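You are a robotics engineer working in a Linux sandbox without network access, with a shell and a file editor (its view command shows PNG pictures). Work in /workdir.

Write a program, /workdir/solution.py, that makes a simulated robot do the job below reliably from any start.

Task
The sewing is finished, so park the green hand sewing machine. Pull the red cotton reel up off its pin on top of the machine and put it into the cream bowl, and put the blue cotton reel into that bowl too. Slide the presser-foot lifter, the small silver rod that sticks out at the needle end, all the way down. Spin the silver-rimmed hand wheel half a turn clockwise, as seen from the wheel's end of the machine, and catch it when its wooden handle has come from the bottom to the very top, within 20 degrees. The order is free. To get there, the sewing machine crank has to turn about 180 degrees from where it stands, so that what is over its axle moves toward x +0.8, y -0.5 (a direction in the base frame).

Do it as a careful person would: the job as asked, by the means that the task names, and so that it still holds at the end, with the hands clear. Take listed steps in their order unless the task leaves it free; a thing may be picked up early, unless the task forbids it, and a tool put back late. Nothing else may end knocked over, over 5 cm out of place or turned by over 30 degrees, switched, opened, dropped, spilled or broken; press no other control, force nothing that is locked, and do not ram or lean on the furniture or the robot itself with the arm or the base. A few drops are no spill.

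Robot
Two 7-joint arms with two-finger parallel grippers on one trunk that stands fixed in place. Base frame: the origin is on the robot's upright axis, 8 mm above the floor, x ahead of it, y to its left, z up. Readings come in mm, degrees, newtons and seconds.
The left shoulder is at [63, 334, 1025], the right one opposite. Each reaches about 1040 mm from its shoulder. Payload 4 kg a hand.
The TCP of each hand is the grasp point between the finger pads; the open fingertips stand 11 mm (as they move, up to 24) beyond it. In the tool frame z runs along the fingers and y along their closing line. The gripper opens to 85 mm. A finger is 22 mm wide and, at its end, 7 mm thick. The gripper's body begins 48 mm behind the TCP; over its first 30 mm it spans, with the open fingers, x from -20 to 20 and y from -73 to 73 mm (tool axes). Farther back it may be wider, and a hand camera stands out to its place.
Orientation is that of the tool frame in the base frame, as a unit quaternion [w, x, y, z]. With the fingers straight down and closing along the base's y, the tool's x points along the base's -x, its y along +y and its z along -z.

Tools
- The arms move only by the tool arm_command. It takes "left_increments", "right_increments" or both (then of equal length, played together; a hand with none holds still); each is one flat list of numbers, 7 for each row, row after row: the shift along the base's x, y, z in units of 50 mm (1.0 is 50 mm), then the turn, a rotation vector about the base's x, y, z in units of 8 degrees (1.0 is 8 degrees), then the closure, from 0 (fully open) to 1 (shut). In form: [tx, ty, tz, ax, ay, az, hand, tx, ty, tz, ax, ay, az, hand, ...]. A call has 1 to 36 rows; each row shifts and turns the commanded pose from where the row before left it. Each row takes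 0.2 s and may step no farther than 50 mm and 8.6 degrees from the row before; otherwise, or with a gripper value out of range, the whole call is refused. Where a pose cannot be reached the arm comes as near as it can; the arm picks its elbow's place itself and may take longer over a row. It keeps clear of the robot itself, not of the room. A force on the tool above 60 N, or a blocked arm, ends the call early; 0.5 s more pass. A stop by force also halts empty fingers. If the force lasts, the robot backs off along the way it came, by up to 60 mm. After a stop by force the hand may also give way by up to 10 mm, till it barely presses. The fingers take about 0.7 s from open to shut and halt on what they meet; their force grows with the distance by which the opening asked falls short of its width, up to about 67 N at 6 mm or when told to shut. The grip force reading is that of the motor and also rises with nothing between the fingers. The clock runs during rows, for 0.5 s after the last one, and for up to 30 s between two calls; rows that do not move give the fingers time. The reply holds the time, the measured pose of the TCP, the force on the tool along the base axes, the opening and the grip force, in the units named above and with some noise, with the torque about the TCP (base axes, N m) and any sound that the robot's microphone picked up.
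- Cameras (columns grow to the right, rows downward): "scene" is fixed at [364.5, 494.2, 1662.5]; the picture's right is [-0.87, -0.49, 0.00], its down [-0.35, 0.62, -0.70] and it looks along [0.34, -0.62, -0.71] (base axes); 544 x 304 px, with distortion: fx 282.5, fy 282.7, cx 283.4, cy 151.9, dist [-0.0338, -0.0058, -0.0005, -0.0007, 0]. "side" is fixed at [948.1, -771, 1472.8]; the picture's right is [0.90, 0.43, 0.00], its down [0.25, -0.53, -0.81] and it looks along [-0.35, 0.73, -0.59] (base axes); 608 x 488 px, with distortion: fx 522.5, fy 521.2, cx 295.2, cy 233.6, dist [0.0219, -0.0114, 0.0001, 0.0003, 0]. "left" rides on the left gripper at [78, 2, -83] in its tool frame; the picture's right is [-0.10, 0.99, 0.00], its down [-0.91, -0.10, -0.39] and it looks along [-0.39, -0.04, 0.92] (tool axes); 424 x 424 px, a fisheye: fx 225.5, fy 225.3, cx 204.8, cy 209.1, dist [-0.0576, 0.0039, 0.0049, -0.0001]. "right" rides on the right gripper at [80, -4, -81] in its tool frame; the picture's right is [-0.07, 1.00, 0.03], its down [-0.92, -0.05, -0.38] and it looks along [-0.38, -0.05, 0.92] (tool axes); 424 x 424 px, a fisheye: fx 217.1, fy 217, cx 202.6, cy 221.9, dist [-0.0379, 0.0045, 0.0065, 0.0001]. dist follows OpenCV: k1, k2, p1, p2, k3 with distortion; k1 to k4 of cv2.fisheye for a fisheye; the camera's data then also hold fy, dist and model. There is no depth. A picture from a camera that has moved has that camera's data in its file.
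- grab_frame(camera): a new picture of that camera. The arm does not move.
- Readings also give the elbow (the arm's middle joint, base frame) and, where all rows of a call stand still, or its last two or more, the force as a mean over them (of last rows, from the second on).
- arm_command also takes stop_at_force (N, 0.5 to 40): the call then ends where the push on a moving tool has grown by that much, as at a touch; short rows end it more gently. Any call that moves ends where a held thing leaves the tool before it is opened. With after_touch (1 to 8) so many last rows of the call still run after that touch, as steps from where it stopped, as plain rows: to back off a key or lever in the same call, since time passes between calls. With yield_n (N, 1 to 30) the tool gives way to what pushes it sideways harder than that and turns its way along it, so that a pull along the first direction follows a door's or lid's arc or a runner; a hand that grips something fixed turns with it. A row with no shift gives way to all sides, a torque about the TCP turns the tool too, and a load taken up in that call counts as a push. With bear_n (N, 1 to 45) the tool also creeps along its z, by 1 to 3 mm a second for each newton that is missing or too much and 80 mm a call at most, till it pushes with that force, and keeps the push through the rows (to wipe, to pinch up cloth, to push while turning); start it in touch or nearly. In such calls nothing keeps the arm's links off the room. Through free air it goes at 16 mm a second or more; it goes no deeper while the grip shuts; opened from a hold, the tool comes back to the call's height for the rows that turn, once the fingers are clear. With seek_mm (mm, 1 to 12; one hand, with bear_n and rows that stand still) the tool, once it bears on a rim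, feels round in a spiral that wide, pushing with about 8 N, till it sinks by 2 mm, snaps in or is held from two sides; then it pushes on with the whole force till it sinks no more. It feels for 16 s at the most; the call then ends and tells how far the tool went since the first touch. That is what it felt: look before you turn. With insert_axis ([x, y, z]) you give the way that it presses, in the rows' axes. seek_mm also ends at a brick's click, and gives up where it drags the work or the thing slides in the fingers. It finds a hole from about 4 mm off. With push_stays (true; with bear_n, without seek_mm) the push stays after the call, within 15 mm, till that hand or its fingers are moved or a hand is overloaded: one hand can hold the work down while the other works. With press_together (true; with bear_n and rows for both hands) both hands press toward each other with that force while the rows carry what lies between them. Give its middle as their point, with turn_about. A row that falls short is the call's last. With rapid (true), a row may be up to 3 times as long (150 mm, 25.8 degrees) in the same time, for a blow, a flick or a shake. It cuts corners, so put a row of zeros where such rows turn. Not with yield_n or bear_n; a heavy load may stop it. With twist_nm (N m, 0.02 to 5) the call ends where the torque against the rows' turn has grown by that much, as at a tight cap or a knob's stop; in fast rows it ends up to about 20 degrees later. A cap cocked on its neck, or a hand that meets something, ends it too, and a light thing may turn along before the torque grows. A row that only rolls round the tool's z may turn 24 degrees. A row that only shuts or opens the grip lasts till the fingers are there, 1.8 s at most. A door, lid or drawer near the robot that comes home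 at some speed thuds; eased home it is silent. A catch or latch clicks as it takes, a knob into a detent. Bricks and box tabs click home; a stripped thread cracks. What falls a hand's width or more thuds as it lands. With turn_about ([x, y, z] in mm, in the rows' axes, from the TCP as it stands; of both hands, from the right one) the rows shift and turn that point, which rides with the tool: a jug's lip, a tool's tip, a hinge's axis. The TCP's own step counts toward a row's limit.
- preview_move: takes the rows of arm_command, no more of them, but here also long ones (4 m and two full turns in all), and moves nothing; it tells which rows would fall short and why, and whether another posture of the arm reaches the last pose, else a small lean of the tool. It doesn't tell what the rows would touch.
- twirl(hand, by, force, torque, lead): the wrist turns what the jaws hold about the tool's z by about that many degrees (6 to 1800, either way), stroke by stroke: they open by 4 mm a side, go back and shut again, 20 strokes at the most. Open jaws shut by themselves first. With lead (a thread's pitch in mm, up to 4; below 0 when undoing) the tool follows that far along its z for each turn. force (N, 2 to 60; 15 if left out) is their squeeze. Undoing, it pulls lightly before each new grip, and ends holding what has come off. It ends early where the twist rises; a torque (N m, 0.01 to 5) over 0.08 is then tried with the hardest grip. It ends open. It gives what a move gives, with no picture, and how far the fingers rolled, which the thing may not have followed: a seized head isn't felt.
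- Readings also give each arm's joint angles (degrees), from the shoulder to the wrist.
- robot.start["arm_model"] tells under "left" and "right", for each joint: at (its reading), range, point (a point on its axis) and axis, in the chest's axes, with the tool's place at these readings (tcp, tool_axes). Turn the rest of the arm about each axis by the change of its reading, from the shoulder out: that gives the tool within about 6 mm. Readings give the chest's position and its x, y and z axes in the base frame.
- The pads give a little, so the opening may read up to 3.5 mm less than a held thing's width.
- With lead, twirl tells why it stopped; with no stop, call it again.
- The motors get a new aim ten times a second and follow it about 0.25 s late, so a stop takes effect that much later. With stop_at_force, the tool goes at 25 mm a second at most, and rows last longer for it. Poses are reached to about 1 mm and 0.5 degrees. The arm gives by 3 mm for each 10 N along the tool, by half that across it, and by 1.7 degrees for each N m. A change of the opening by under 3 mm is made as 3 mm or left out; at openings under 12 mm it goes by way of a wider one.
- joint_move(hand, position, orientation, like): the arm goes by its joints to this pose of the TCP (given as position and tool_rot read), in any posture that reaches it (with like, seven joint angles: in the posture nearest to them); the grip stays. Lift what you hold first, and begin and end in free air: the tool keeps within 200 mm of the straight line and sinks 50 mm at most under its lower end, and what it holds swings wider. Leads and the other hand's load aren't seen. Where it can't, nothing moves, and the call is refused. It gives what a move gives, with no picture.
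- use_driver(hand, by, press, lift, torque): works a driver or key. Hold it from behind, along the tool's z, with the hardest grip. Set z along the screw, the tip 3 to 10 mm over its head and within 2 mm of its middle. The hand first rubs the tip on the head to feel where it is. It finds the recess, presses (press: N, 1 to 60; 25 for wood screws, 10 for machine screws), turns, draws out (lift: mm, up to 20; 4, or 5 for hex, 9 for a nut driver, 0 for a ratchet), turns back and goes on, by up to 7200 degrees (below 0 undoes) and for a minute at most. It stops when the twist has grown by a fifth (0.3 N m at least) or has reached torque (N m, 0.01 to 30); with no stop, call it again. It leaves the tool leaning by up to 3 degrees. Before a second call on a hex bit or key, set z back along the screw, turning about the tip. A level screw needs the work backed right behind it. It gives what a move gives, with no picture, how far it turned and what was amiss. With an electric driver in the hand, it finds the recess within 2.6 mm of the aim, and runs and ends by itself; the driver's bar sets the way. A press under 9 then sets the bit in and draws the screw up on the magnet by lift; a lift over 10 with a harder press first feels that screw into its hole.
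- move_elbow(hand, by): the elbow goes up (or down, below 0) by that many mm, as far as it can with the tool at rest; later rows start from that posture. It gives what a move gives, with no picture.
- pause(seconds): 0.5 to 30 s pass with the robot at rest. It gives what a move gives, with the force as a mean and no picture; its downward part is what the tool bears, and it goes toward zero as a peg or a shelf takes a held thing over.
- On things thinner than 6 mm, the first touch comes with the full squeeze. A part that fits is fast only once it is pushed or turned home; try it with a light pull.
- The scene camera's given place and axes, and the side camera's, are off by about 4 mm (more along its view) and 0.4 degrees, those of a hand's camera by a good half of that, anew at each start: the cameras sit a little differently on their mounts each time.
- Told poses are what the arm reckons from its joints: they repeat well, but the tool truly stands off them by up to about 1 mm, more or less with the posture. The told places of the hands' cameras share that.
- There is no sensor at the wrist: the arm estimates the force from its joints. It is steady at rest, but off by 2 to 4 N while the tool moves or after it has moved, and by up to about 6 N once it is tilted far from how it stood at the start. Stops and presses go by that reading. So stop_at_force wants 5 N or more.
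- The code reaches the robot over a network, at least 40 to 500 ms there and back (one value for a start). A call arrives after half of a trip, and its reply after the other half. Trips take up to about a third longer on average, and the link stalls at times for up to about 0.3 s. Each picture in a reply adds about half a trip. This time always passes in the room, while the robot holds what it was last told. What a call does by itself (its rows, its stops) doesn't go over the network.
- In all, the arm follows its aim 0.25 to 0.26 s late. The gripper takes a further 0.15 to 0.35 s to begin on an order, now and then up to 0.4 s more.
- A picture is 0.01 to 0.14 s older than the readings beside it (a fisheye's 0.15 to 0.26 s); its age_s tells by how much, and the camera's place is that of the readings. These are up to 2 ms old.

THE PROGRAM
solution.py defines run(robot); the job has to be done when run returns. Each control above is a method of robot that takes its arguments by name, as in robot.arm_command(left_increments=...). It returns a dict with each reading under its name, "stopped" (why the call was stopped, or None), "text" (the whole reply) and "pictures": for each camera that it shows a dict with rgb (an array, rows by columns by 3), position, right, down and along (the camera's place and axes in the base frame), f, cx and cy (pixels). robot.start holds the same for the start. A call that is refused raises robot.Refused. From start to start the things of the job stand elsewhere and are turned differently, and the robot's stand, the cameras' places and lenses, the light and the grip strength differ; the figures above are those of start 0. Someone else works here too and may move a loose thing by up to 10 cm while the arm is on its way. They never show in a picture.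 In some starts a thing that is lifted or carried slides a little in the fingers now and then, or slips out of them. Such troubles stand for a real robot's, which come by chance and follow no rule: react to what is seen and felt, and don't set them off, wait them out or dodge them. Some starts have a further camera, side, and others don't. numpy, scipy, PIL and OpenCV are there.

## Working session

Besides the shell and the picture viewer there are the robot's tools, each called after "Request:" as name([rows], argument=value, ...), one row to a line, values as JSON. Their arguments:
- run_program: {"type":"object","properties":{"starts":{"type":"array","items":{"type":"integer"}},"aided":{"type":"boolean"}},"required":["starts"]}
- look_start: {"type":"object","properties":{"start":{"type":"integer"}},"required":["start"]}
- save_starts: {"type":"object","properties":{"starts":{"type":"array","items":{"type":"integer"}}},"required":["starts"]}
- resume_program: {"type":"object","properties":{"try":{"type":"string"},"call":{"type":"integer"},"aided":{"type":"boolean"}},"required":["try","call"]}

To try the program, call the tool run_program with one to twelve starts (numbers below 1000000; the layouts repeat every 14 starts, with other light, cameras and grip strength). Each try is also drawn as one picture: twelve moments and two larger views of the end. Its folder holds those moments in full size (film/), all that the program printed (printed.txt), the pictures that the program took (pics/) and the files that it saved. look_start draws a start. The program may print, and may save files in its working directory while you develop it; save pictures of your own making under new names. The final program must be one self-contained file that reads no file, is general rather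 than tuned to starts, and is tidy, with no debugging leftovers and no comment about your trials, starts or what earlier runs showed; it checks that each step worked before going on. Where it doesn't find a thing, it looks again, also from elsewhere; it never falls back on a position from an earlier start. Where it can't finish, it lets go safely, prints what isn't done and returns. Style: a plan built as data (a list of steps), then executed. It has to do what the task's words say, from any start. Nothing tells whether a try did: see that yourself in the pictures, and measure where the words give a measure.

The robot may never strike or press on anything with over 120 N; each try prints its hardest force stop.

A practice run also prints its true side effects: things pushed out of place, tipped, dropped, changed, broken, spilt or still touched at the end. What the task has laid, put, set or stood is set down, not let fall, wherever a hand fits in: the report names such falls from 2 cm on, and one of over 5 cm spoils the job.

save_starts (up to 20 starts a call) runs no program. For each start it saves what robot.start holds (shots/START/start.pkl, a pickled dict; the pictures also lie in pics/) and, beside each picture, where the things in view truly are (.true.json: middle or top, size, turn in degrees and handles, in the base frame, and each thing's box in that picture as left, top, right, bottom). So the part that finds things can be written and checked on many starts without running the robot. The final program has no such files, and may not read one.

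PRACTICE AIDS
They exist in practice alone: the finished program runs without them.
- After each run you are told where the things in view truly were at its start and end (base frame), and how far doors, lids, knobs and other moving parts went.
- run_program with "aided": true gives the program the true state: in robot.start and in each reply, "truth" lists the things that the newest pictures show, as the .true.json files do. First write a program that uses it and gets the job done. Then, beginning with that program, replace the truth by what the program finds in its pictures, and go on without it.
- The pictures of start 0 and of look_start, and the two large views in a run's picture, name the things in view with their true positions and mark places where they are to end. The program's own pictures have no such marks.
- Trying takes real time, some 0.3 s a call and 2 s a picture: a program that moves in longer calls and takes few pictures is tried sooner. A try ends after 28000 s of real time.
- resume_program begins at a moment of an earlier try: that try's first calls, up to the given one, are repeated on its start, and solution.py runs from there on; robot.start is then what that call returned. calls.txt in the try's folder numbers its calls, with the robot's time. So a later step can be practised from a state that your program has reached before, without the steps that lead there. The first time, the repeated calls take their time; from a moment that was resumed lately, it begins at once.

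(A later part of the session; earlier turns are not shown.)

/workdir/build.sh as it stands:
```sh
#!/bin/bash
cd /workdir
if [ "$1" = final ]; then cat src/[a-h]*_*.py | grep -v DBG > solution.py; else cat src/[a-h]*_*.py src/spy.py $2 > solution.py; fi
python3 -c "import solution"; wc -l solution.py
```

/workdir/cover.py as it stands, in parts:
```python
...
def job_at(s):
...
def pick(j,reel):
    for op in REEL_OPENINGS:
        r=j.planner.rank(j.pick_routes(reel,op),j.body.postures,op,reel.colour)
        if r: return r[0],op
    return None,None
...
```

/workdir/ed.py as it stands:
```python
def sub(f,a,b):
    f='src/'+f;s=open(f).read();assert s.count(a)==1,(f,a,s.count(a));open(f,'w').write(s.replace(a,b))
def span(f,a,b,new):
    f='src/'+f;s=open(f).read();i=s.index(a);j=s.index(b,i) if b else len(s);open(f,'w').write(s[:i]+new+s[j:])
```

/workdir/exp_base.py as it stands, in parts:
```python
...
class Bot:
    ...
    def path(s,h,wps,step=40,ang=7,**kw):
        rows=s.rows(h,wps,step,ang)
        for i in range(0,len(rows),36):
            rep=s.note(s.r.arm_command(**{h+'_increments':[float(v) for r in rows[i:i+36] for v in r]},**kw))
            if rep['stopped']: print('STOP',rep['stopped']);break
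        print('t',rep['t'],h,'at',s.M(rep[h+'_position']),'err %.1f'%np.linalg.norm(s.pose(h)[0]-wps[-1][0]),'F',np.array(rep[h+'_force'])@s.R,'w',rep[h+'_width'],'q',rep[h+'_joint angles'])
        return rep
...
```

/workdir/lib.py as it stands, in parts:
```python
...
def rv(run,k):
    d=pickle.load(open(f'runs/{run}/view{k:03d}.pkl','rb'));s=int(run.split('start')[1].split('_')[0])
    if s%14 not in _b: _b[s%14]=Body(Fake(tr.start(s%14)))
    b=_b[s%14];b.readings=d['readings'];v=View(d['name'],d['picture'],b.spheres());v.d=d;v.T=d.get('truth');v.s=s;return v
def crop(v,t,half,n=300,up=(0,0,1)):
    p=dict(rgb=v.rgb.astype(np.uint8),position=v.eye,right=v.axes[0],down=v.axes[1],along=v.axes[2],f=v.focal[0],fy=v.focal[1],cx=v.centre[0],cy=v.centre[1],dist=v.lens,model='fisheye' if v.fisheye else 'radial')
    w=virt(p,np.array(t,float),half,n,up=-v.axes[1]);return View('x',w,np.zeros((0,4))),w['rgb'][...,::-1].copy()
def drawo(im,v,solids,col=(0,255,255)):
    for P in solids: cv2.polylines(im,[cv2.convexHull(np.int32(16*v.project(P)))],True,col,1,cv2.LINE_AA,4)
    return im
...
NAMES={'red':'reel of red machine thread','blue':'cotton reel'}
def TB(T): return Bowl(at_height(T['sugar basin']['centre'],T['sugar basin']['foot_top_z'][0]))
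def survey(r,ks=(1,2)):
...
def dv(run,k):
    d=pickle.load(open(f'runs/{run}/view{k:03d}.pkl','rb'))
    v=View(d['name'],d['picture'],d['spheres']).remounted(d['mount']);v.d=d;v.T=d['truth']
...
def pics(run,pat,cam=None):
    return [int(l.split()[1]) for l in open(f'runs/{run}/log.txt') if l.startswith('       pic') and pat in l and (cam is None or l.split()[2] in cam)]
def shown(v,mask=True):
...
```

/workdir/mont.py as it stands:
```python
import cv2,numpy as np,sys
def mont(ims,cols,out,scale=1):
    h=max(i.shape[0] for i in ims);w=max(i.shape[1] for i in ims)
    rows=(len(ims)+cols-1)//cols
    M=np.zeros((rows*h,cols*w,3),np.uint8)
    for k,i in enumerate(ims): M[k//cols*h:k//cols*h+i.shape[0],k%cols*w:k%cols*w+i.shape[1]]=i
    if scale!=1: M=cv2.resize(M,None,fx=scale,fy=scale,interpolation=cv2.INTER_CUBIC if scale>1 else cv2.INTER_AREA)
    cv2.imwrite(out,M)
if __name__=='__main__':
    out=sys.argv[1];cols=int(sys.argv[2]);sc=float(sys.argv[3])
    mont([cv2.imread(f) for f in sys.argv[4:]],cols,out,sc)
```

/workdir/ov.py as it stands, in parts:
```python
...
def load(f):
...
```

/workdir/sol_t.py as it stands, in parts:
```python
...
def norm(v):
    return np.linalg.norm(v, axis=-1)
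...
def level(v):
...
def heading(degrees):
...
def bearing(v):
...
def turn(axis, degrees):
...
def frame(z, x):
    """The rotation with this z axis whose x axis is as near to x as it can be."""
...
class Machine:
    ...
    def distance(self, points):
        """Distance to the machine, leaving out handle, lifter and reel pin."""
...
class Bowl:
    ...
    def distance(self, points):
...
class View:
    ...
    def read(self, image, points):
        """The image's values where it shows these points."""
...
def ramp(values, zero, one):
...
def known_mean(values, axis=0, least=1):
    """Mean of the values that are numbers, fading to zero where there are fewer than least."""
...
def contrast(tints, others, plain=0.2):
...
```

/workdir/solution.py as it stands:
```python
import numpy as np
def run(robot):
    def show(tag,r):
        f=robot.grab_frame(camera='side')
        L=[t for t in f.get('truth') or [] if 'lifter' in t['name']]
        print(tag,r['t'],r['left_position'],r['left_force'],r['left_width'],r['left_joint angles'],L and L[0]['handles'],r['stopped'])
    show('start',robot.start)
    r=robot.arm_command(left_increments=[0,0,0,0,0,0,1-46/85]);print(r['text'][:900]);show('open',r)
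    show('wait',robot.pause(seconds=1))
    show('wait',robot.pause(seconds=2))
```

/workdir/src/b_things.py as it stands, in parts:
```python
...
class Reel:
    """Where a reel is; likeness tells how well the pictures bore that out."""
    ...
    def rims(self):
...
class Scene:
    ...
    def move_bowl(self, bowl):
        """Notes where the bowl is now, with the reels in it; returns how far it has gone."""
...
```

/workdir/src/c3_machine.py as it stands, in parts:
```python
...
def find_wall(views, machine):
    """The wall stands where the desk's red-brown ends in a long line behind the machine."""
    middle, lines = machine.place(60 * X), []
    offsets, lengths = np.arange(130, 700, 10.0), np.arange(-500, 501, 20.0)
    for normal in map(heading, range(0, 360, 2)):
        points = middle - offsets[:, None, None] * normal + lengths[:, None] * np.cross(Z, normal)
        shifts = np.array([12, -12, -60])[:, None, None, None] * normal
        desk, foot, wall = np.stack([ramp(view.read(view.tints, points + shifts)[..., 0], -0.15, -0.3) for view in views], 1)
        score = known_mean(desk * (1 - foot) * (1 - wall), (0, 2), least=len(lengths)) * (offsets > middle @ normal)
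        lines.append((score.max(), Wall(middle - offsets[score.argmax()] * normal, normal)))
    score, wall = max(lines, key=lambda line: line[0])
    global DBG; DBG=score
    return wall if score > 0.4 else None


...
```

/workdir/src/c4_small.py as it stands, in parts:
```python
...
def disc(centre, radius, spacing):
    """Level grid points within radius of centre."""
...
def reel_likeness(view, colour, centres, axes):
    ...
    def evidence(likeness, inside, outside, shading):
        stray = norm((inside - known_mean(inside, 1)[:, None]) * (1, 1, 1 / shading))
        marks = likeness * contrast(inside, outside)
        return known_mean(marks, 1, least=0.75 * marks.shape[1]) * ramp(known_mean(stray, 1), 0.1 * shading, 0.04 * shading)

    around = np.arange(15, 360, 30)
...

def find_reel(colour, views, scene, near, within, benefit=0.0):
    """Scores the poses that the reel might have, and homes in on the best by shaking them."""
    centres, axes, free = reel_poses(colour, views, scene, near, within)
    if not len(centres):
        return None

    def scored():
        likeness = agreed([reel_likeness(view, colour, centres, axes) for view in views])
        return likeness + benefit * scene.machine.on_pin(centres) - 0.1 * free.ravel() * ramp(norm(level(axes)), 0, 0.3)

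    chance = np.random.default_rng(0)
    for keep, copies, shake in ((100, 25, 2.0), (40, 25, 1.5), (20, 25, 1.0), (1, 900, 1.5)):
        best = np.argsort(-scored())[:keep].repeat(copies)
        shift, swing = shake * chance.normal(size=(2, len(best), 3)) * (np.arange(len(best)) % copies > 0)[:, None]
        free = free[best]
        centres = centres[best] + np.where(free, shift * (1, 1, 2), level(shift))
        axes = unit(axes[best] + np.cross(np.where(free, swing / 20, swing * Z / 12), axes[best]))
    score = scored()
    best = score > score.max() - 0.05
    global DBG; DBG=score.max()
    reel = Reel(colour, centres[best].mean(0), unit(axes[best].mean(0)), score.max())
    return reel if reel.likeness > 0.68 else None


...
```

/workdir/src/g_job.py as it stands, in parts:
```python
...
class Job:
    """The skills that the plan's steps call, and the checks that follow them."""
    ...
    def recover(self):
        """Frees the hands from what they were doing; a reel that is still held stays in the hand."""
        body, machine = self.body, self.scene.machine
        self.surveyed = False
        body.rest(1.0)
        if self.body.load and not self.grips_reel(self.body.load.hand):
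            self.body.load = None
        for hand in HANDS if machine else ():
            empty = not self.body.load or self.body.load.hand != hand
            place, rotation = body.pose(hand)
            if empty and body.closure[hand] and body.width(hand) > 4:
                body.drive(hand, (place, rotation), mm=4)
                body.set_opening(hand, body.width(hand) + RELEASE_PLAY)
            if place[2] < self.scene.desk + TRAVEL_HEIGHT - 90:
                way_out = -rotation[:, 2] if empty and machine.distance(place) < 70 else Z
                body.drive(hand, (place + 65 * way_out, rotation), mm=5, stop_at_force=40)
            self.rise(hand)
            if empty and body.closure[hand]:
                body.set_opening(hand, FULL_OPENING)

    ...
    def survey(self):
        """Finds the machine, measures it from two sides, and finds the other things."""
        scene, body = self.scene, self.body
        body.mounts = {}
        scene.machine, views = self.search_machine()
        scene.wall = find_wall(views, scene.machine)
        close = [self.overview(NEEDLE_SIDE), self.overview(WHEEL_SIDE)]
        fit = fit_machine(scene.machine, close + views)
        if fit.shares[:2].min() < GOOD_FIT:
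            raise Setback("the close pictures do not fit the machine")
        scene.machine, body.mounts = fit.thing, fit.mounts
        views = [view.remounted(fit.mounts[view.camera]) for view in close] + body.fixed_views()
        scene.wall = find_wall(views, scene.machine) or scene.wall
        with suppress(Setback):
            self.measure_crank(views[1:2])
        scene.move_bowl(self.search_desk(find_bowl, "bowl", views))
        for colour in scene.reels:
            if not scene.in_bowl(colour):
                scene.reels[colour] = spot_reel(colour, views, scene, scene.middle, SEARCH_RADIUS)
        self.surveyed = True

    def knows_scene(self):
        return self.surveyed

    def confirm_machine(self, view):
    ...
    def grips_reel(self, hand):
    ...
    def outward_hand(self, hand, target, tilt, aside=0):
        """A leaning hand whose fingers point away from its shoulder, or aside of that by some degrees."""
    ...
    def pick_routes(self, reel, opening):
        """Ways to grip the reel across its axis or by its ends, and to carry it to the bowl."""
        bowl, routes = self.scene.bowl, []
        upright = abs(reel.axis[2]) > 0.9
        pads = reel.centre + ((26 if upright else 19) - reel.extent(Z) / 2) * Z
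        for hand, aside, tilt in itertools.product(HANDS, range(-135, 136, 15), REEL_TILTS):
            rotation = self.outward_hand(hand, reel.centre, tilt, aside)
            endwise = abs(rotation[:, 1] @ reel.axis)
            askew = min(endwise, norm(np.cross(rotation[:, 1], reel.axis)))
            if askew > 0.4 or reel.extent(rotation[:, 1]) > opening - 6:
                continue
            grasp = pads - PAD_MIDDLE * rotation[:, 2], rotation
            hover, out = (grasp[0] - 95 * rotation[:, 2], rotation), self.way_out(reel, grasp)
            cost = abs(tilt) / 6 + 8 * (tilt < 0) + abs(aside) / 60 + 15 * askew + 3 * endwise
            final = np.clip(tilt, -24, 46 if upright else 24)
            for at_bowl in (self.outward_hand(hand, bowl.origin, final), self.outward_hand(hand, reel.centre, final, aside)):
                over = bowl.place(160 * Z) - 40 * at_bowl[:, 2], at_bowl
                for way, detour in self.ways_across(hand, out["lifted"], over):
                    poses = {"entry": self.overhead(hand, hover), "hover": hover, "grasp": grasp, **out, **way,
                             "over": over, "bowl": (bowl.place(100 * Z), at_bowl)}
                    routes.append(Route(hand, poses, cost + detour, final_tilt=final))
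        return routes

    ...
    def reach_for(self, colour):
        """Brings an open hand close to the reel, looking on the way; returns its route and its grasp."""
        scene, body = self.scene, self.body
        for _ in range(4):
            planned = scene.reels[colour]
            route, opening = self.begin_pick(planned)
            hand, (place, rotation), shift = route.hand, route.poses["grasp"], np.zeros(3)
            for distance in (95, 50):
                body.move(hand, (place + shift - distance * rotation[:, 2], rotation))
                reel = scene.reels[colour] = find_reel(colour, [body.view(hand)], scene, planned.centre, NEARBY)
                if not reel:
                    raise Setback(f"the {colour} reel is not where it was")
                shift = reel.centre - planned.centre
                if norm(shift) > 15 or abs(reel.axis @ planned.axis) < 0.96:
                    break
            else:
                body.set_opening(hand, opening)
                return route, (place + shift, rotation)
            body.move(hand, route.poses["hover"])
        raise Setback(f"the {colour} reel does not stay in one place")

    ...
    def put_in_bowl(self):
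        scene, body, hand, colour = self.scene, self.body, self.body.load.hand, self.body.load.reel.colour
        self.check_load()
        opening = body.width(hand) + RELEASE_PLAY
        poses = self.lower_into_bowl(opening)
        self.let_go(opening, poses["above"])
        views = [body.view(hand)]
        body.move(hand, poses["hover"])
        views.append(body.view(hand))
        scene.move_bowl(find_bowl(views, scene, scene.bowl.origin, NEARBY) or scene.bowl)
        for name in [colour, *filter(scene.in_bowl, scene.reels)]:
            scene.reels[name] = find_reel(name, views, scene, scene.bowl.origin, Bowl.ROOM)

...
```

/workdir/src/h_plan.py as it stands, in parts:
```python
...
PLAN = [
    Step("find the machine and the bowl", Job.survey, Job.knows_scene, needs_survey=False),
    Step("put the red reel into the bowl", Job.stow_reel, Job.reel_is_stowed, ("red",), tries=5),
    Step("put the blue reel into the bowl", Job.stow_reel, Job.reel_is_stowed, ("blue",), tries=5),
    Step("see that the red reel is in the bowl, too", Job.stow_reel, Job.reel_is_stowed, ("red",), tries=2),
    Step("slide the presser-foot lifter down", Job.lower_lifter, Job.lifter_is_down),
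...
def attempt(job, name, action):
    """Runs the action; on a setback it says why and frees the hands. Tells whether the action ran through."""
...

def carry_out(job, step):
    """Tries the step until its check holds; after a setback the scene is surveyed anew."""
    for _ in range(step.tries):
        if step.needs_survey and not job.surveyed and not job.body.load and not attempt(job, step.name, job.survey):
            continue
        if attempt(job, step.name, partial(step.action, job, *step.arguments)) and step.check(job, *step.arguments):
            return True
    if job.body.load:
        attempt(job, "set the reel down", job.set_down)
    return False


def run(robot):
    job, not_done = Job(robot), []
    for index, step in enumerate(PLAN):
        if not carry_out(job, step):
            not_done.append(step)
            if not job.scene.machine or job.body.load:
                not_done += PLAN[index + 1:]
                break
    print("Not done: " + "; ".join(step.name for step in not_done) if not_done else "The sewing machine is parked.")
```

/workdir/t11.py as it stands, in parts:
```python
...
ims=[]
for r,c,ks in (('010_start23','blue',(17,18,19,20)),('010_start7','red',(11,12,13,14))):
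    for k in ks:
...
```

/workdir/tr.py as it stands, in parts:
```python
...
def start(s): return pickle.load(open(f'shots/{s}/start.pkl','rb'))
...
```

```bash
cd /workdir && cat > t13.py <<'E'
from lib import *
import sys
cases=[]
for run in ['010_start7','010_start23']+[f'011_start{s}' for s in (0,2,5,7,10,13)]:
    L=open(f'runs/{run}/log.txt').read().split('\n')
    for i,l in enumerate(L):
        if l.startswith('       pic') and "'reach_for']" in l and 'find_reel' in L[i+1]:
            k=int(l.split()[1]);c=L[i+1].split()[1];d=pickle.load(open(f'runs/{run}/view{k:03d}.pkl','rb'))
            t=d['truth'][NAMES[c]];h=t['foot_top_z'][1]-t['foot_top_z'][0]
            if h<34 and NAMES[c] in d['seen']: cases.append((run,k,c))
print(len(cases),t);pickle.dump(cases,open('lying.pkl','wb'))
ims=[]
for run,k,c in cases[::3]:
    v=dv(run,k);t=v.T[NAMES[c]];w,im=crop(v,t['centre'],45,200);cv2.putText(im,f"{run[2:]} {k}",(2,12),0,.45,(0,255,255));ims.append(im)
ims+=[ims[0]*0]*(-len(ims)%7)
cv2.imwrite('v/a.png',np.vstack([np.hstack(ims[i:i+7]) for i in range(0,len(ims),7)]))
E
python3 t13.py
```

```text
4 {'name': 'cotton reel', 'centre': [386.0, 623.0, 781.0], 'size': [32.0, 30.0, 42.0], 'yaw': 80.0, 'tilt': 0, 'foot_top_z': [760.0, 802.0]}
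```

```bash
cd /workdir && grep -n "LIFTER_PLAY\|lifter_drop" src/*.py | cut -c1-150 && sed -i "s/if h<34 and NAMES\[c\] in d\['seen'\]/if t['tilt']>60 and NAMES[c] in d['seen']/" t13.py && python3 t13.py
```

```text
src/aided.py:15:def find_lifter_drop(v,m): return TRUTH['presser foot lifter']['now']
src/b_things.py:160:    lifter_drop: float = 0.0
src/c3_machine.py:90:def find_lifter_drop(views, machine):
src/g_job.py:13:LIFTER_PLAY = 8.0
src/g_job.py:430:            bottom = top - (Machine.ROD_TRAVEL + LIFTER_PLAY) * Z
src/g_job.py:461:        body.move(hand, *[(place - scene.lifter_drop * Z - back * rotation[:, 2], rotation) for back in (45, 0)],
src/g_job.py:472:        body.set_opening(hand, body.width(hand) + 2 * LIFTER_PLAY)
src/g_job.py:473:        play = LIFTER_PLAY / abs(rotation[2, 1])
src/g_job.py:474:        slid = self.push_down(hand, (place, rotation), Machine.ROD_TRAVEL - scene.lifter_drop + play) - play
src/g_job.py:475:        scene.lifter_drop += slid
src/g_job.py:484:        drop = find_lifter_drop([self.body.view(camera)], self.scene.machine)
src/g_job.py:485:        self.scene.lifter_drop = np.clip(self.scene.lifter_drop if drop is None else drop, 0, Machine.ROD_TRAVEL)
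src/g_job.py:488:        return self.scene.lifter_drop > Machine.ROD_TRAVEL - LIFTER_TOLERANCE
src/spy.py:39:for _n in 'fit_machine find_wall find_bowl find_reel find_crank_angle find_lifter_drop'.split(): _logged(_n)
86 {'name': 'cotton reel', 'centre': [386.0, 623.0, 781.0], 'size': [32.0, 30.0, 42.0], 'yaw': 80.0, 'tilt': 0, 'foot_top_z': [760.0, 802.0]}
```

View /workdir/v/a.png

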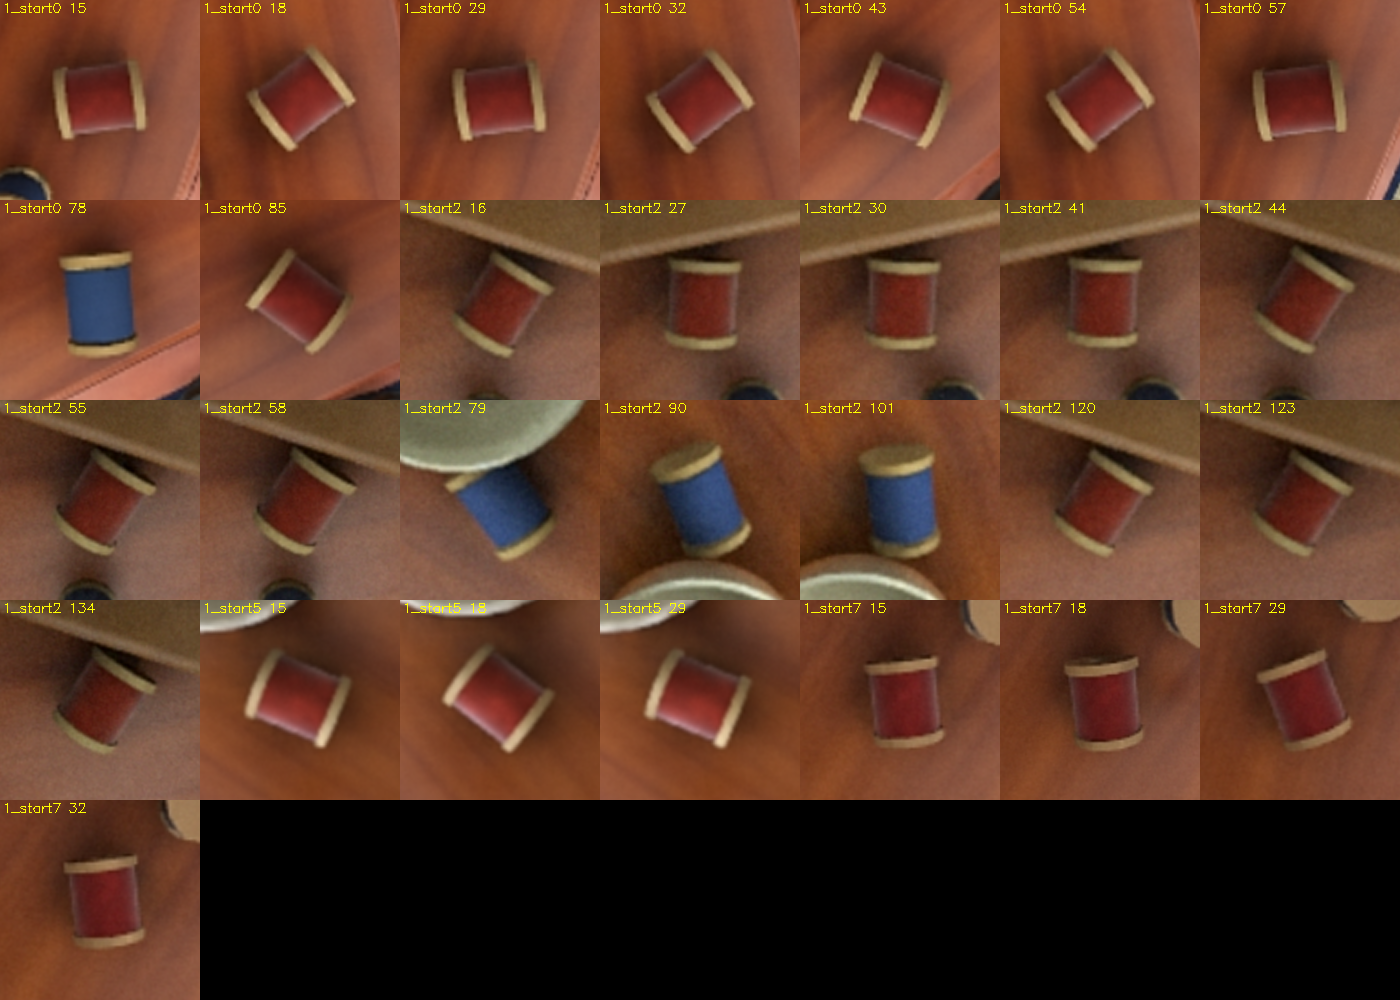

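```bash
cd /workdir && python3 - <<'E'
from ed import *
sub('c4_small.py','''def find_reel(colour''','''def aligned(reel, views):
    """A lying reel, shifted and turned until both wooden flanges stand out against the thread."""
    centres, found = disc(reel.centre, 9, 1.5), []
    along = np.array([[-1], [1]]) * (reel.length / 2 - np.array([2, 7]))
    for axis in map(heading, range(0, 180, 4)):
        steps = []
        for view in views:
            front = frame(axis, view.eye - reel.centre)[:, 0]
            arc = np.array([turn(axis, angle) @ front for angle in (-65, -45, -25, 0, 25, 45, 65)])
            probes = along[..., None, None] * axis + (Reel.RADIUS - 1) * arc
            light = view.read(view.tints, centres[:, None, None, None] + probes)[..., 2]
            steps.append(np.tanh(2 * (light[:, :, 0] - light[:, :, 1])))
        score = known_mean(steps, (0, 3), least=5).min(1)
        found.append((score.max(), replace(reel, centre=centres[score.argmax()], axis=axis)))
    return max(found, key=lambda pair: pair[0])[1]


def find_reel(colour''')
sub('c4_small.py','''    return reel if reel.likeness > 0.68 else None
''','''    if reel.likeness < 0.68:
        return None
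    return aligned(reel, views) if abs(reel.axis[2]) < 0.01 else reel
''')
E
cat > t14.py <<'E'
from lib import *
import lib
cases=pickle.load(open('lying.pkl','rb'))+[('010_start7',k,'red') for k in (11,12,13,14)]+[('010_start23',k,'blue') for k in (17,18,19,20)]
ims=[];last=None
for run,k,c in cases:
    v=dv(run,k);t=v.T[NAMES[c]];t0=time.time();r=find_reel(c,[v],v.sc,np.array(t['centre']),140)
    if run!=last: print('\n'+run,end=': ');last=run
    if not r: print(k,None,end=' | ');continue
    e=r.centre-t['centre']
    print(k,c[0],int(t['tilt']),'%.0f'%norm(e[:2]),'%d'%((bearing(r.axis)-t['yaw']+90)%180-90),end=' | ')
    w,im=crop(v,t['centre'],40,140);ims.append(drawo(im,w,[r.rims()]))
print(time.time()-t0)
mont(ims[:86:3]+ims[86:],10,'v/a.png')
E
python3 t14.py
```

```text
011_start0: 15 r 90 0 -89 | 16 r 90 1 -89 | 17 r 90 4 -85 | 18 r 90 1 -89 | 19 r 90 0 -89 | 20 r 90 0 -89 | 29 r 90 1 -89 | 30 r 90 2 -89 | 31 r 90 1 -89 | 32 r 90 1 -89 | 41 r 90 1 -89 | 42 r 90 2 -89 | 43 r 90 3 -89 | 44 r 90 1 -89 | 53 r 90 1 -89 | 54 r 90 2 -89 | 55 r 90 1 -89 | 56 r 90 1 -89 | 57 r 90 2 -89 | 76 b 90 2 -89 | 77 b 90 1 87 | 78 b 90 2 -89 | 79 b 90 2 87 | 84 r 90 2 -89 | 85 r 90 1 -89 | 86 r 90 1 -89 | 
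011_start2: 15 r 90 2 -90 | 16 r 90 1 -90 | 17 r 90 1 -90 | 18 r 90 3 -90 | 27 r 90 1 -90 | 28 r 90 1 -90 | 29 r 90 2 -90 | 30 r 90 2 -90 | 31 r 90 1 -90 | 32 r 90 2 86 | 41 r 90 3 -90 | 42 r 90 2 -90 | 43 r 90 2 86 | 44 r 90 2 86 | 53 r 90 1 -90 | 54 r 90 3 86 | 55 r 90 3 -90 | 56 r 90 2 -90 | 57 r 90 3 86 | 58 r 90 2 -90 | 77 b 90 2 -90 | 78 b 90 1 86 | 79 b 90 2 82 | 80 b 90 3 78 | 89 b 90 3 -90 | 90 b 90 3 -90 | 91 b 90 3 86 | 92 b 90 1 82 | 101 b 90 2 -90 | 110 b 90 2 -90 | 119 r 90 2 -90 | 120 r 90 1 -90 | 121 r 90 1 86 | 122 r 90 3 -90 | 123 r 90 1 -90 | 132 r 90 2 -90 | 133 r 90 2 -90 | 134 r 90 2 86 | 135 r 90 3 -90 | 136 r 90 2 86 | 
011_start5: 15 r 90 2 89 | 16 r 90 2 89 | 17 r 90 2 -87 | 18 r 90 3 89 | 19 r 90 2 89 | 20 r 90 2 89 | 29 r 90 1 89 | 30 r 90 2 89 | 31 r 90 1 -87 | 
011_start7: 15 r 90 2 -89 | 16 r 90 4 -89 | 17 r 90 1 -89 | 18 r 90 3 -89 | 19 r 90 3 -89 | 28 r 90 3 -89 | 29 r 90 3 -89 | 30 r 90 3 -89 | 31 r 90 4 -89 | 32 r 90 1 -89 | 33 r 90 3 -89 | 
010_start7: 11 r 90 5 -88 | 12 r 90 5 -88 | 13 None | 14 r 90 4 72 | 
010_start23: 17 b 90 2 -90 | 18 b 90 1 -90 | 19 b 90 8 -66 | 20 None | 0.2136685848236084
```

View /workdir/v/a.png

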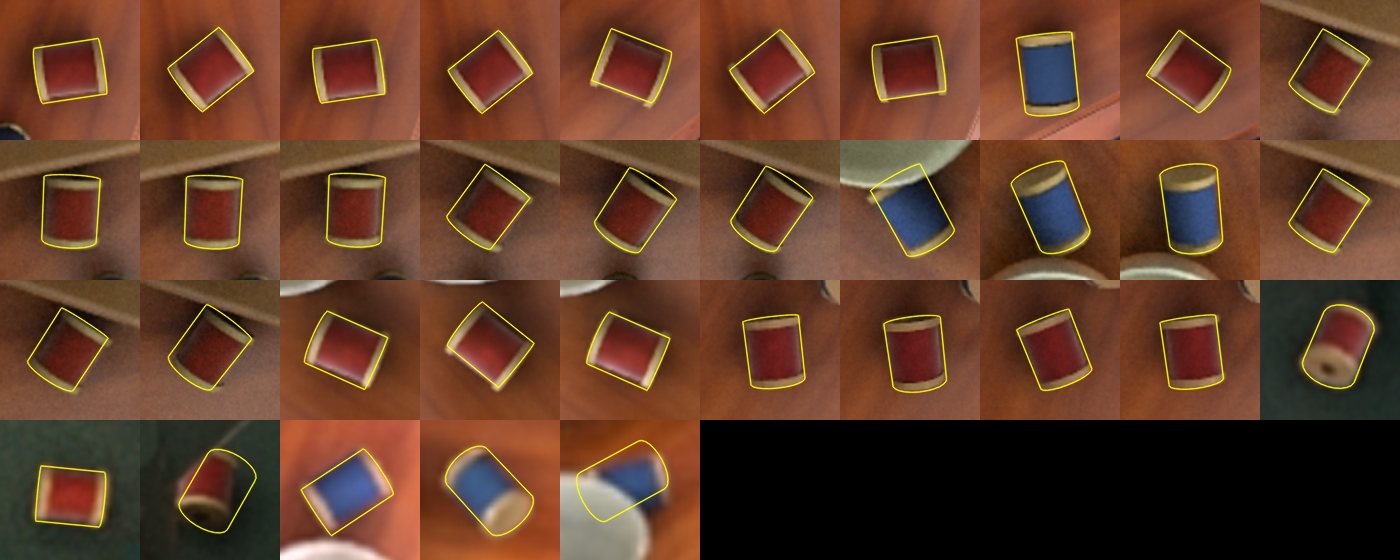

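```bash
cd /workdir && cat > t15.py <<'E'
from lib import *
import re
for run in sorted(os.path.basename(p) for p in glob.glob('runs/009_*')+glob.glob('runs/01[01]_*')):
    T=pickle.load(open(f'runs/{run}/view003.pkl','rb'))['truth'];desk=T['sugar basin']['foot_top_z'][0];red=np.array(T[NAMES['red']]['centre'])
    out=[]
    for l in open(f'runs/{run}/log.txt'):
        if 'fit_machine' in l:
            g=re.findall(r'\[([^\]]*)\]',l);o=np.array(g[0].split(','),float);n=len(g[1].split(','));size=float(re.search(r'size=\(([\d.]+)',l)[1])
            if n>=6: out.append('%.1f/%.1f(%.3f)'%(o[2]-desk,o[2]+254*size-red[2],size))
    print(run,' '.join(out))
E
python3 t15.py; grep -v '^ ' runs/011_start2/log.txt | cut -c1-150 | head -30
```

```text
009_start11 2.0/2.0(1.000)
009_start13 3.3/2.2(0.996)
009_start4 1.5/-0.1(0.994) 0.2/-1.4(0.994)
009_start6 1.0/1.1(1.000)
009_start7 1.6/0.7(0.996) 0.4/-0.4(0.997)
009_start8 3.4/3.0(0.998)
010_start14 2.3/2.2(1.000)
010_start15 -0.4/-0.4(1.000)
010_start16 2.1/2.1(1.000)
010_start17 -0.5/0.2(1.003)
010_start19 2.6/2.2(0.998)
010_start23 3.6/3.0(0.997) 1.0/1.2(1.001)
010_start24 -2.6/-3.4(0.997)
010_start26 0.3/0.1(0.999)
010_start7 1.5/0.6(0.996) -0.1/-0.9(0.997) 1.1/0.0(0.996) 0.9/-0.2(0.996) 1.0/-0.2(0.995) 0.9/-0.2(0.996) 0.6/-0.5(0.996)
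011_start0 -1.5/-0.8(1.003) 3.2/2.0(0.995) -0.6/-0.2(1.001) -0.2/0.1(1.001) 0.8/0.7(1.000) -0.1/0.3(1.001) 0.6/0.7(1.000)
011_start10 0.4/0.1(0.999) 0.0/-0.5(0.998) 1.6/0.2(0.994)
011_start13 3.3/2.2(0.996) 3.5/2.3(0.995) 1.8/1.1(0.997) 1.9/1.3(0.998) 3.4/2.3(0.996) 2.1/1.4(0.997) 2.3/0.9(0.995) 2.3/1.5(0.997) 2.3/1.6(0.997)
011_start2 0.5/0.2(0.999) -1.1/-1.1(1.000) 1.0/0.6(0.998) 1.2/0.6(0.998) 1.2/0.6(0.998) 1.2/0.6(0.998) 1.5/0.8(0.997) 2.0/1.2(0.997) 1.6/0.9(0.997) -1.5/-1.5(1.000) -1.4/-1.4(1.000) 1.0/0.5(0.998) 1.7/1.0(0.997)
011_start5 4.0/2.9(0.996) 5.9/5.2(0.997) 5.7/5.0(0.997) 5.5/4.8(0.997) 5.7/3.8(0.993) 5.0/3.4(0.994) 6.0/4.1(0.992) 6.2/4.2(0.992)
011_start7 1.7/0.7(0.996) 0.4/-0.5(0.997) 1.4/0.3(0.996) -0.2/-1.0(0.997)
FAULT drop red at [136.8 144.7 242.3]
put the red reel into the bowl: FAULT the held thing left the tool
put the red reel into the bowl: the red reel does not stay in one place
put the red reel into the bowl: the red reel does not stay in one place
put the red reel into the bowl: the red reel does not stay in one place
put the red reel into the bowl: the red reel does not stay in one place
FAULT drop blue at [180.5 250.4 141.6]
put the blue reel into the bowl: FAULT the held thing left the tool
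put the blue reel into the bowl: the blue reel does not stay in one place
put the blue reel into the bowl: the blue reel does not stay in one place
put the blue reel into the bowl: no clear way to reach the blue reel
put the blue reel into the bowl: no clear way to reach the blue reel
see that the red reel is in the bowl, too: the red reel does not stay in one place
STOP 1165 stopped in row 4 (left hand): the held thing left the tool; the commanded pose is now the measured one
see that the red reel is in the bowl, too: stopped in row 4 (left hand): the held thing left the tool; the commanded pose is now the measured one
STOP 1168 stopped in row 4 (left hand): the held thing left the tool; the commanded pose is now the measured one
Not done: put the red reel into the bowl; put the blue reel into the bowl; see that the red reel is in the bowl, too
cpu 283
```

```bash
cd /workdir && cat cover.py; grep -n "pic 10[1-9]\|pic 11[0-2]" -A3 runs/011_start2/log.txt | cut -c1-190 | head -70
```

```text
import sys,time,numpy as np,tr,cam
from sol_t import *
class Fake:
    def __init__(s,st): s.start=st
def job_at(s):
    j=Job(Fake(tr.start(s)));o,R,y=cam.mframe(s);m=j.scene.machine=Machine(o,np.degrees(y))
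    j.scene.wall=find_wall(j.first_views,m)
    T=tr.truth(s) if hasattr(tr,'truth') else tr.T(s)
    j.scene.bowl=Bowl(at_height(T['sugar basin']['centre'],o[2]))
    j.blue=Reel('blue',at_height(T['cotton reel']['centre'],o[2]+21),Z)
    j.body.readings=dict(j.body.readings)
    for h in HANDS: j.body.readings[h+'_joint angles']=[0,0,0,81,0,100,0]
    return j
def pick(j,reel):
    for op in REEL_OPENINGS:
        r=j.planner.rank(j.pick_routes(reel,op),j.body.postures,op,reel.colour)
        if r: return r[0],op
    return None,None
if __name__=='__main__':
  for s in map(int,sys.argv[1:]):
    j=job_at(s);m=j.scene.machine;rng=np.random.default_rng(s);out=[];t=time.time();ok=0
    while len(out)+ok<8:
        p=m.origin+rng.uniform()*(j.scene.bowl.origin-m.origin)+level(rng.normal(size=3))*60
        l=m.local(p)
        if l[1]>100+(l[0]+300)*4/7-15: continue
        bed=box_distance(l+Z,*Machine.BASE)<0
        reel=Reel('red',p+(15.7+44*bed)*Z,heading(rng.uniform(0,180)))
        j.scene.reels={'red':None,'blue':j.blue}
        if j.scene.distance(reel.rims()+Z).min()<0 or norm(level(p-j.scene.bowl.origin))<55: continue
        r,op=pick(j,reel)
        if r: ok+=1
        else: out.append((*np.int32(l[:2]).tolist(),int(bearing(reel.axis@m.rot)%180),'bowl%d'%norm(level(p-j.scene.bowl.origin))))
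    print(s,ok,out,'%.0fs'%(time.time()-t),flush=True)
407:       pic 101 left ['stow_reel', 'pick_up', 'reach_for']
408-        find_reel blue 140.0 Reel(colour='blue', centre=([575.6, 411.8, 770.3]), axis=([0.8, 0.6, 0. ]), likeness=(1.0)) score 1.0 cpu 0.2
409-  872.6 arm l [162.5 273.  125.3] F [-1.1 -0.9  1.2] w 85.3 q [-10  38  -2  84   1  58  74]
410-  876.2 arm l [162.6 273.4 411.4] F [ 1.2 -1.  -0.7] w 85.3 q [-10  32  -2  40   1 107  75]
--
413:       pic 102 scene ['survey', 'search_machine', 'fixed_views']
414:       pic 103 side ['survey', 'search_machine', 'fixed_views']
415:       pic 104 left ['attempt', 'survey', 'search_machine']
416:       pic 105 right ['attempt', 'survey', 'search_machine']
417-        fit_machine   (Machine(origin=([886.2, 340. , 753.7]), yaw=(108.11634900902763), size=(1.0006201089918283)), ([99, 96, 80,  0], dtype=int32)) score 1.0 cpu 0.1
418-        find_wall   Wall(point=([1014.8,  560.5,  753.7]), normal=([-0.7, -0.7,  0. ])) score 0.87 cpu 0.3
419-  906.2 joi l [235.  294.4 406.4] F [-1.4  0.   0.9] w 85.3 q [-29   6   5  91 -32  63  61]
420:       pic 106 left ['survey', 'overview', 'look_at']
421-  911.7 joi l [159.2 504.4 429.3] F [ 0.9 -1.9  0.3] w 85.3 q [-10  -2  -8  83   0  99   2]
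422-  914.8 joi r [-134.7  278.7  407. ] F [-0.2  0.3 -2.5] w 85.3 q [ 30  42  -3  35 -15  70  28]
423:       pic 107 right ['survey', 'overview', 'look_at']
424-        fit_machine   (Machine(origin=([888.1, 342. , 751.5]), yaw=(108.23755114521923), size=(1.0001897378820865)), ([99, 98, 99, 96, 80,  0], dtype=int32)) score 0.87 cpu 0.2
425:       pic 108 scene ['attempt', 'survey', 'fixed_views']
426:       pic 109 side ['attempt', 'survey', 'fixed_views']
427-        find_wall   Wall(point=([1016.6,  562.5,  751.5]), normal=([-0.7, -0.7,  0. ])) score 0.73 cpu 0.4
428-        find_crank_angle  -2.0 -2.0 score 0.97 cpu 0.0
429-        find_bowl  620.0 Bowl(origin=([568. , 484.5, 751.5]), yaw=(5.327217192916558e-05), size=(1.0189574729135111)) score [1.0, 1.0] cpu 0.7
--
438:       pic 110 left ['stow_reel', 'pick_up', 'reach_for']
439-        find_reel blue 140.0 Reel(colour='blue', centre=([575.1, 412.4, 767.2]), axis=([0.8, 0.6, 0. ]), likeness=(1.0)) score 1.0 cpu 0.2
440-  941.4 arm l [163.2 274.  125.2] F [ 0.2 -0.9  0. ] w 85.3 q [-10  38  -2  85   1  57  75]
441-  945.0 arm l [162.9 274.6 409. ] F [ 1.5 -1.9 -1.6] w 85.3 q [-10  32  -3  42   1 106  75]
--
444:       pic 111 scene ['survey', 'search_machine', 'fixed_views']
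445:       pic 112 side ['survey', 'search_machine', 'fixed_views']
446-       pic 113 left ['attempt', 'survey', 'search_machine']
447-       pic 114 right ['attempt', 'survey', 'search_machine']
448-        fit_machine   (Machine(origin=([886.2, 339.9, 754. ]), yaw=(108.11231862018953), size=(1.000329649300099)), ([99, 96, 80,  0], dtype=int32)) score 1.0 cpu 0.1
```

```bash
cd /workdir && python3 -c "
from ed import *
sub('g_job.py','(26 if upright else 19)','(26 if upright else 18)')" && ./build.sh final && cp solution.py sol_t.py && cat > t16.py <<'E'
from cover import *
for s in map(int,sys.argv[1:]):
  j=job_at(s);b=j.scene.bowl.origin
  for d in (62,70,78):
    row=[]
    for side in (0,90,200):
      for rel in (0,45,90):
        a=bearing(j.scene.machine.origin-b)+side
        reel=Reel('blue',b+d*heading(a)+15.7*Z,heading(a+rel));j.scene.reels={'red':None,'blue':reel}
        if j.scene.bowl.distance(reel.rims()).min()<0: row.append('x');continue
        r,op=pick(j,reel);row.append(r and (int(op),int(np.degrees(np.arccos(-r.poses['grasp'][1][2,2])))))
    print(s,d,row,flush=True)
E
(timeout 500 python3 t16.py 2 & timeout 500 python3 t16.py 5; wait)
```

```text
1758 solution.py
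2 62 ['x', 'x', (62, 12), 'x', 'x', (62, 12), 'x', 'x', (62, 0)]
5 62 ['x', 'x', (62, 24), 'x', 'x', None, 'x', 'x', (62, 24)]
2 70 ['x', 'x', (62, 0), 'x', 'x', (62, 12), 'x', 'x', (62, 0)]
5 70 ['x', 'x', (62, 36), 'x', 'x', None, 'x', 'x', None]
2 78 [(62, 12), None, (62, 12), (62, 12), None, (62, 12), (62, 0), (62, 12), (62, 0)]
5 78 [(62, 36), (62, 24), (62, 36), None, None, None, None, (62, 46), None]
```

```bash
cd /workdir && python3 - <<'E'
from ed import *
span('h_plan.py','def run(robot):',None,'''def run(robot):
    job = Job(robot)
    for step in PLAN:
        carry_out(job, step)
        if not job.knows_scene() or job.body.load:
            break
    not_done = [step.name for step in PLAN if not (job.knows_scene() and step.check(job, *step.arguments))]
    print("Not done: " + "; ".join(not_done) if not_done else "The sewing machine is parked.")
''')
span('h_plan.py','def carry_out(','def run(robot):','''def carry_out(job, step):
    """Tries the step until its check holds; after a setback the scene is surveyed anew."""
    action, check = (partial(function, job, *step.arguments) for function in (step.action, step.check))
    for _ in range(step.tries):
        ready = job.surveyed or job.body.load or not step.needs_survey or attempt(job, step.name, job.survey)
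        if ready and attempt(job, step.name, action) and check():
            return
    if job.body.load:
        attempt(job, "set the reel down", job.set_down)


''')
sub('g_job.py','''    def knows_scene(self):
        return self.surveyed
''','''    def knows_scene(self):
        return self.scene.machine is not None and self.scene.bowl is not None
''')
sub('g_job.py','''        if self.body.load and not self.grips_reel(self.body.load.hand):
            self.body.load = None
        for hand in HANDS if machine else ():
            empty = not self.body.load or self.body.load.hand != hand
''','''        if body.load and not self.grips_reel(body.load.hand):
            body.load = None
        for hand in HANDS if machine else ():
            empty = not body.load or body.load.hand != hand
''')
sub('g_job.py','''        scene, body, hand, colour = self.scene, self.body, self.body.load.hand, self.body.load.reel.colour
''','''        scene, body = self.scene, self.body
        hand, colour = body.load.hand, body.load.reel.colour
''')
sub('g_job.py','''            for at_bowl in (self.outward_hand(hand, bowl.origin, final), self.outward_hand(hand, reel.centre, final, aside)):
''','''            for at_bowl in (self.outward_hand(hand, bowl.origin, final),
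                            self.outward_hand(hand, reel.centre, final, aside)):
''')
sub('c3_machine.py','''        desk, foot, wall = np.stack([ramp(view.read(view.tints, points + shifts)[..., 0], -0.15, -0.3) for view in views], 1)
''','''        green = np.stack([view.read(view.tints, points + shifts)[..., 0] for view in views], 1)
        desk, foot, wall = ramp(green, -0.15, -0.3)
''')
sub('c4_small.py','''        marks = likeness * contrast(inside, outside)
        return known_mean(marks, 1, least=0.75 * marks.shape[1]) * ramp(known_mean(stray, 1), 0.1 * shading, 0.04 * shading)
''','''        evenness = ramp(known_mean(stray, 1), 0.1 * shading, 0.04 * shading)
        marks = likeness * contrast(inside, outside)
        return known_mean(marks, 1, least=0.75 * marks.shape[1]) * evenness
''')
E
./build.sh final; awk 'length>120{print FILENAME": "FNR": "length}' solution.py; python3 -m pyflakes solution.py 2>&1 | head
cat > fault2.py <<'E'


_rng=None;_done=set()
def _dir(job):
    global _rng
    _rng=_rng or np.random.default_rng(int(abs(job.body.robot.start['right_position'][1]*1000)))
    return heading(_rng.uniform(0,360))*_rng.uniform(60,100)
_rf=Job.reach_for;_lb=Job.lower_into_bowl
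def _rf2(s,colour):
    if colour=='blue' and 'b' not in _done:
        _done.add('b');r=s.scene.reels['blue']
        for _ in range(50):
            d=_dir(s)
            if s.scene.distance(r.centre+d+15*Z,'blue')>35: r.centre=r.centre+d;print('FAULT blue belief',d);break
    return _rf(s,colour)
def _lb2(s,opening):
    c=s.body.load.reel.colour
    if c not in _done:
        _done.add(c)
        for _ in range(50):
            d=_dir(s);o=s.scene.bowl.origin+d;b=s.scene.reels['blue']
            if s.scene.machine.distance(o+30*Z)>62 and (not b or norm(level(b.centre-o))>75): s.scene.move_bowl(replace(s.scene.bowl,origin=o));print('FAULT bowl belief',d);break
    return _lb(s,opening)
Job.reach_for=_rf2;Job.lower_into_bowl=_lb2
E
./build.sh dev fault2.py
```

```text
1760 solution.py
python3.13: No module named pyflakes
1837 solution.py
```

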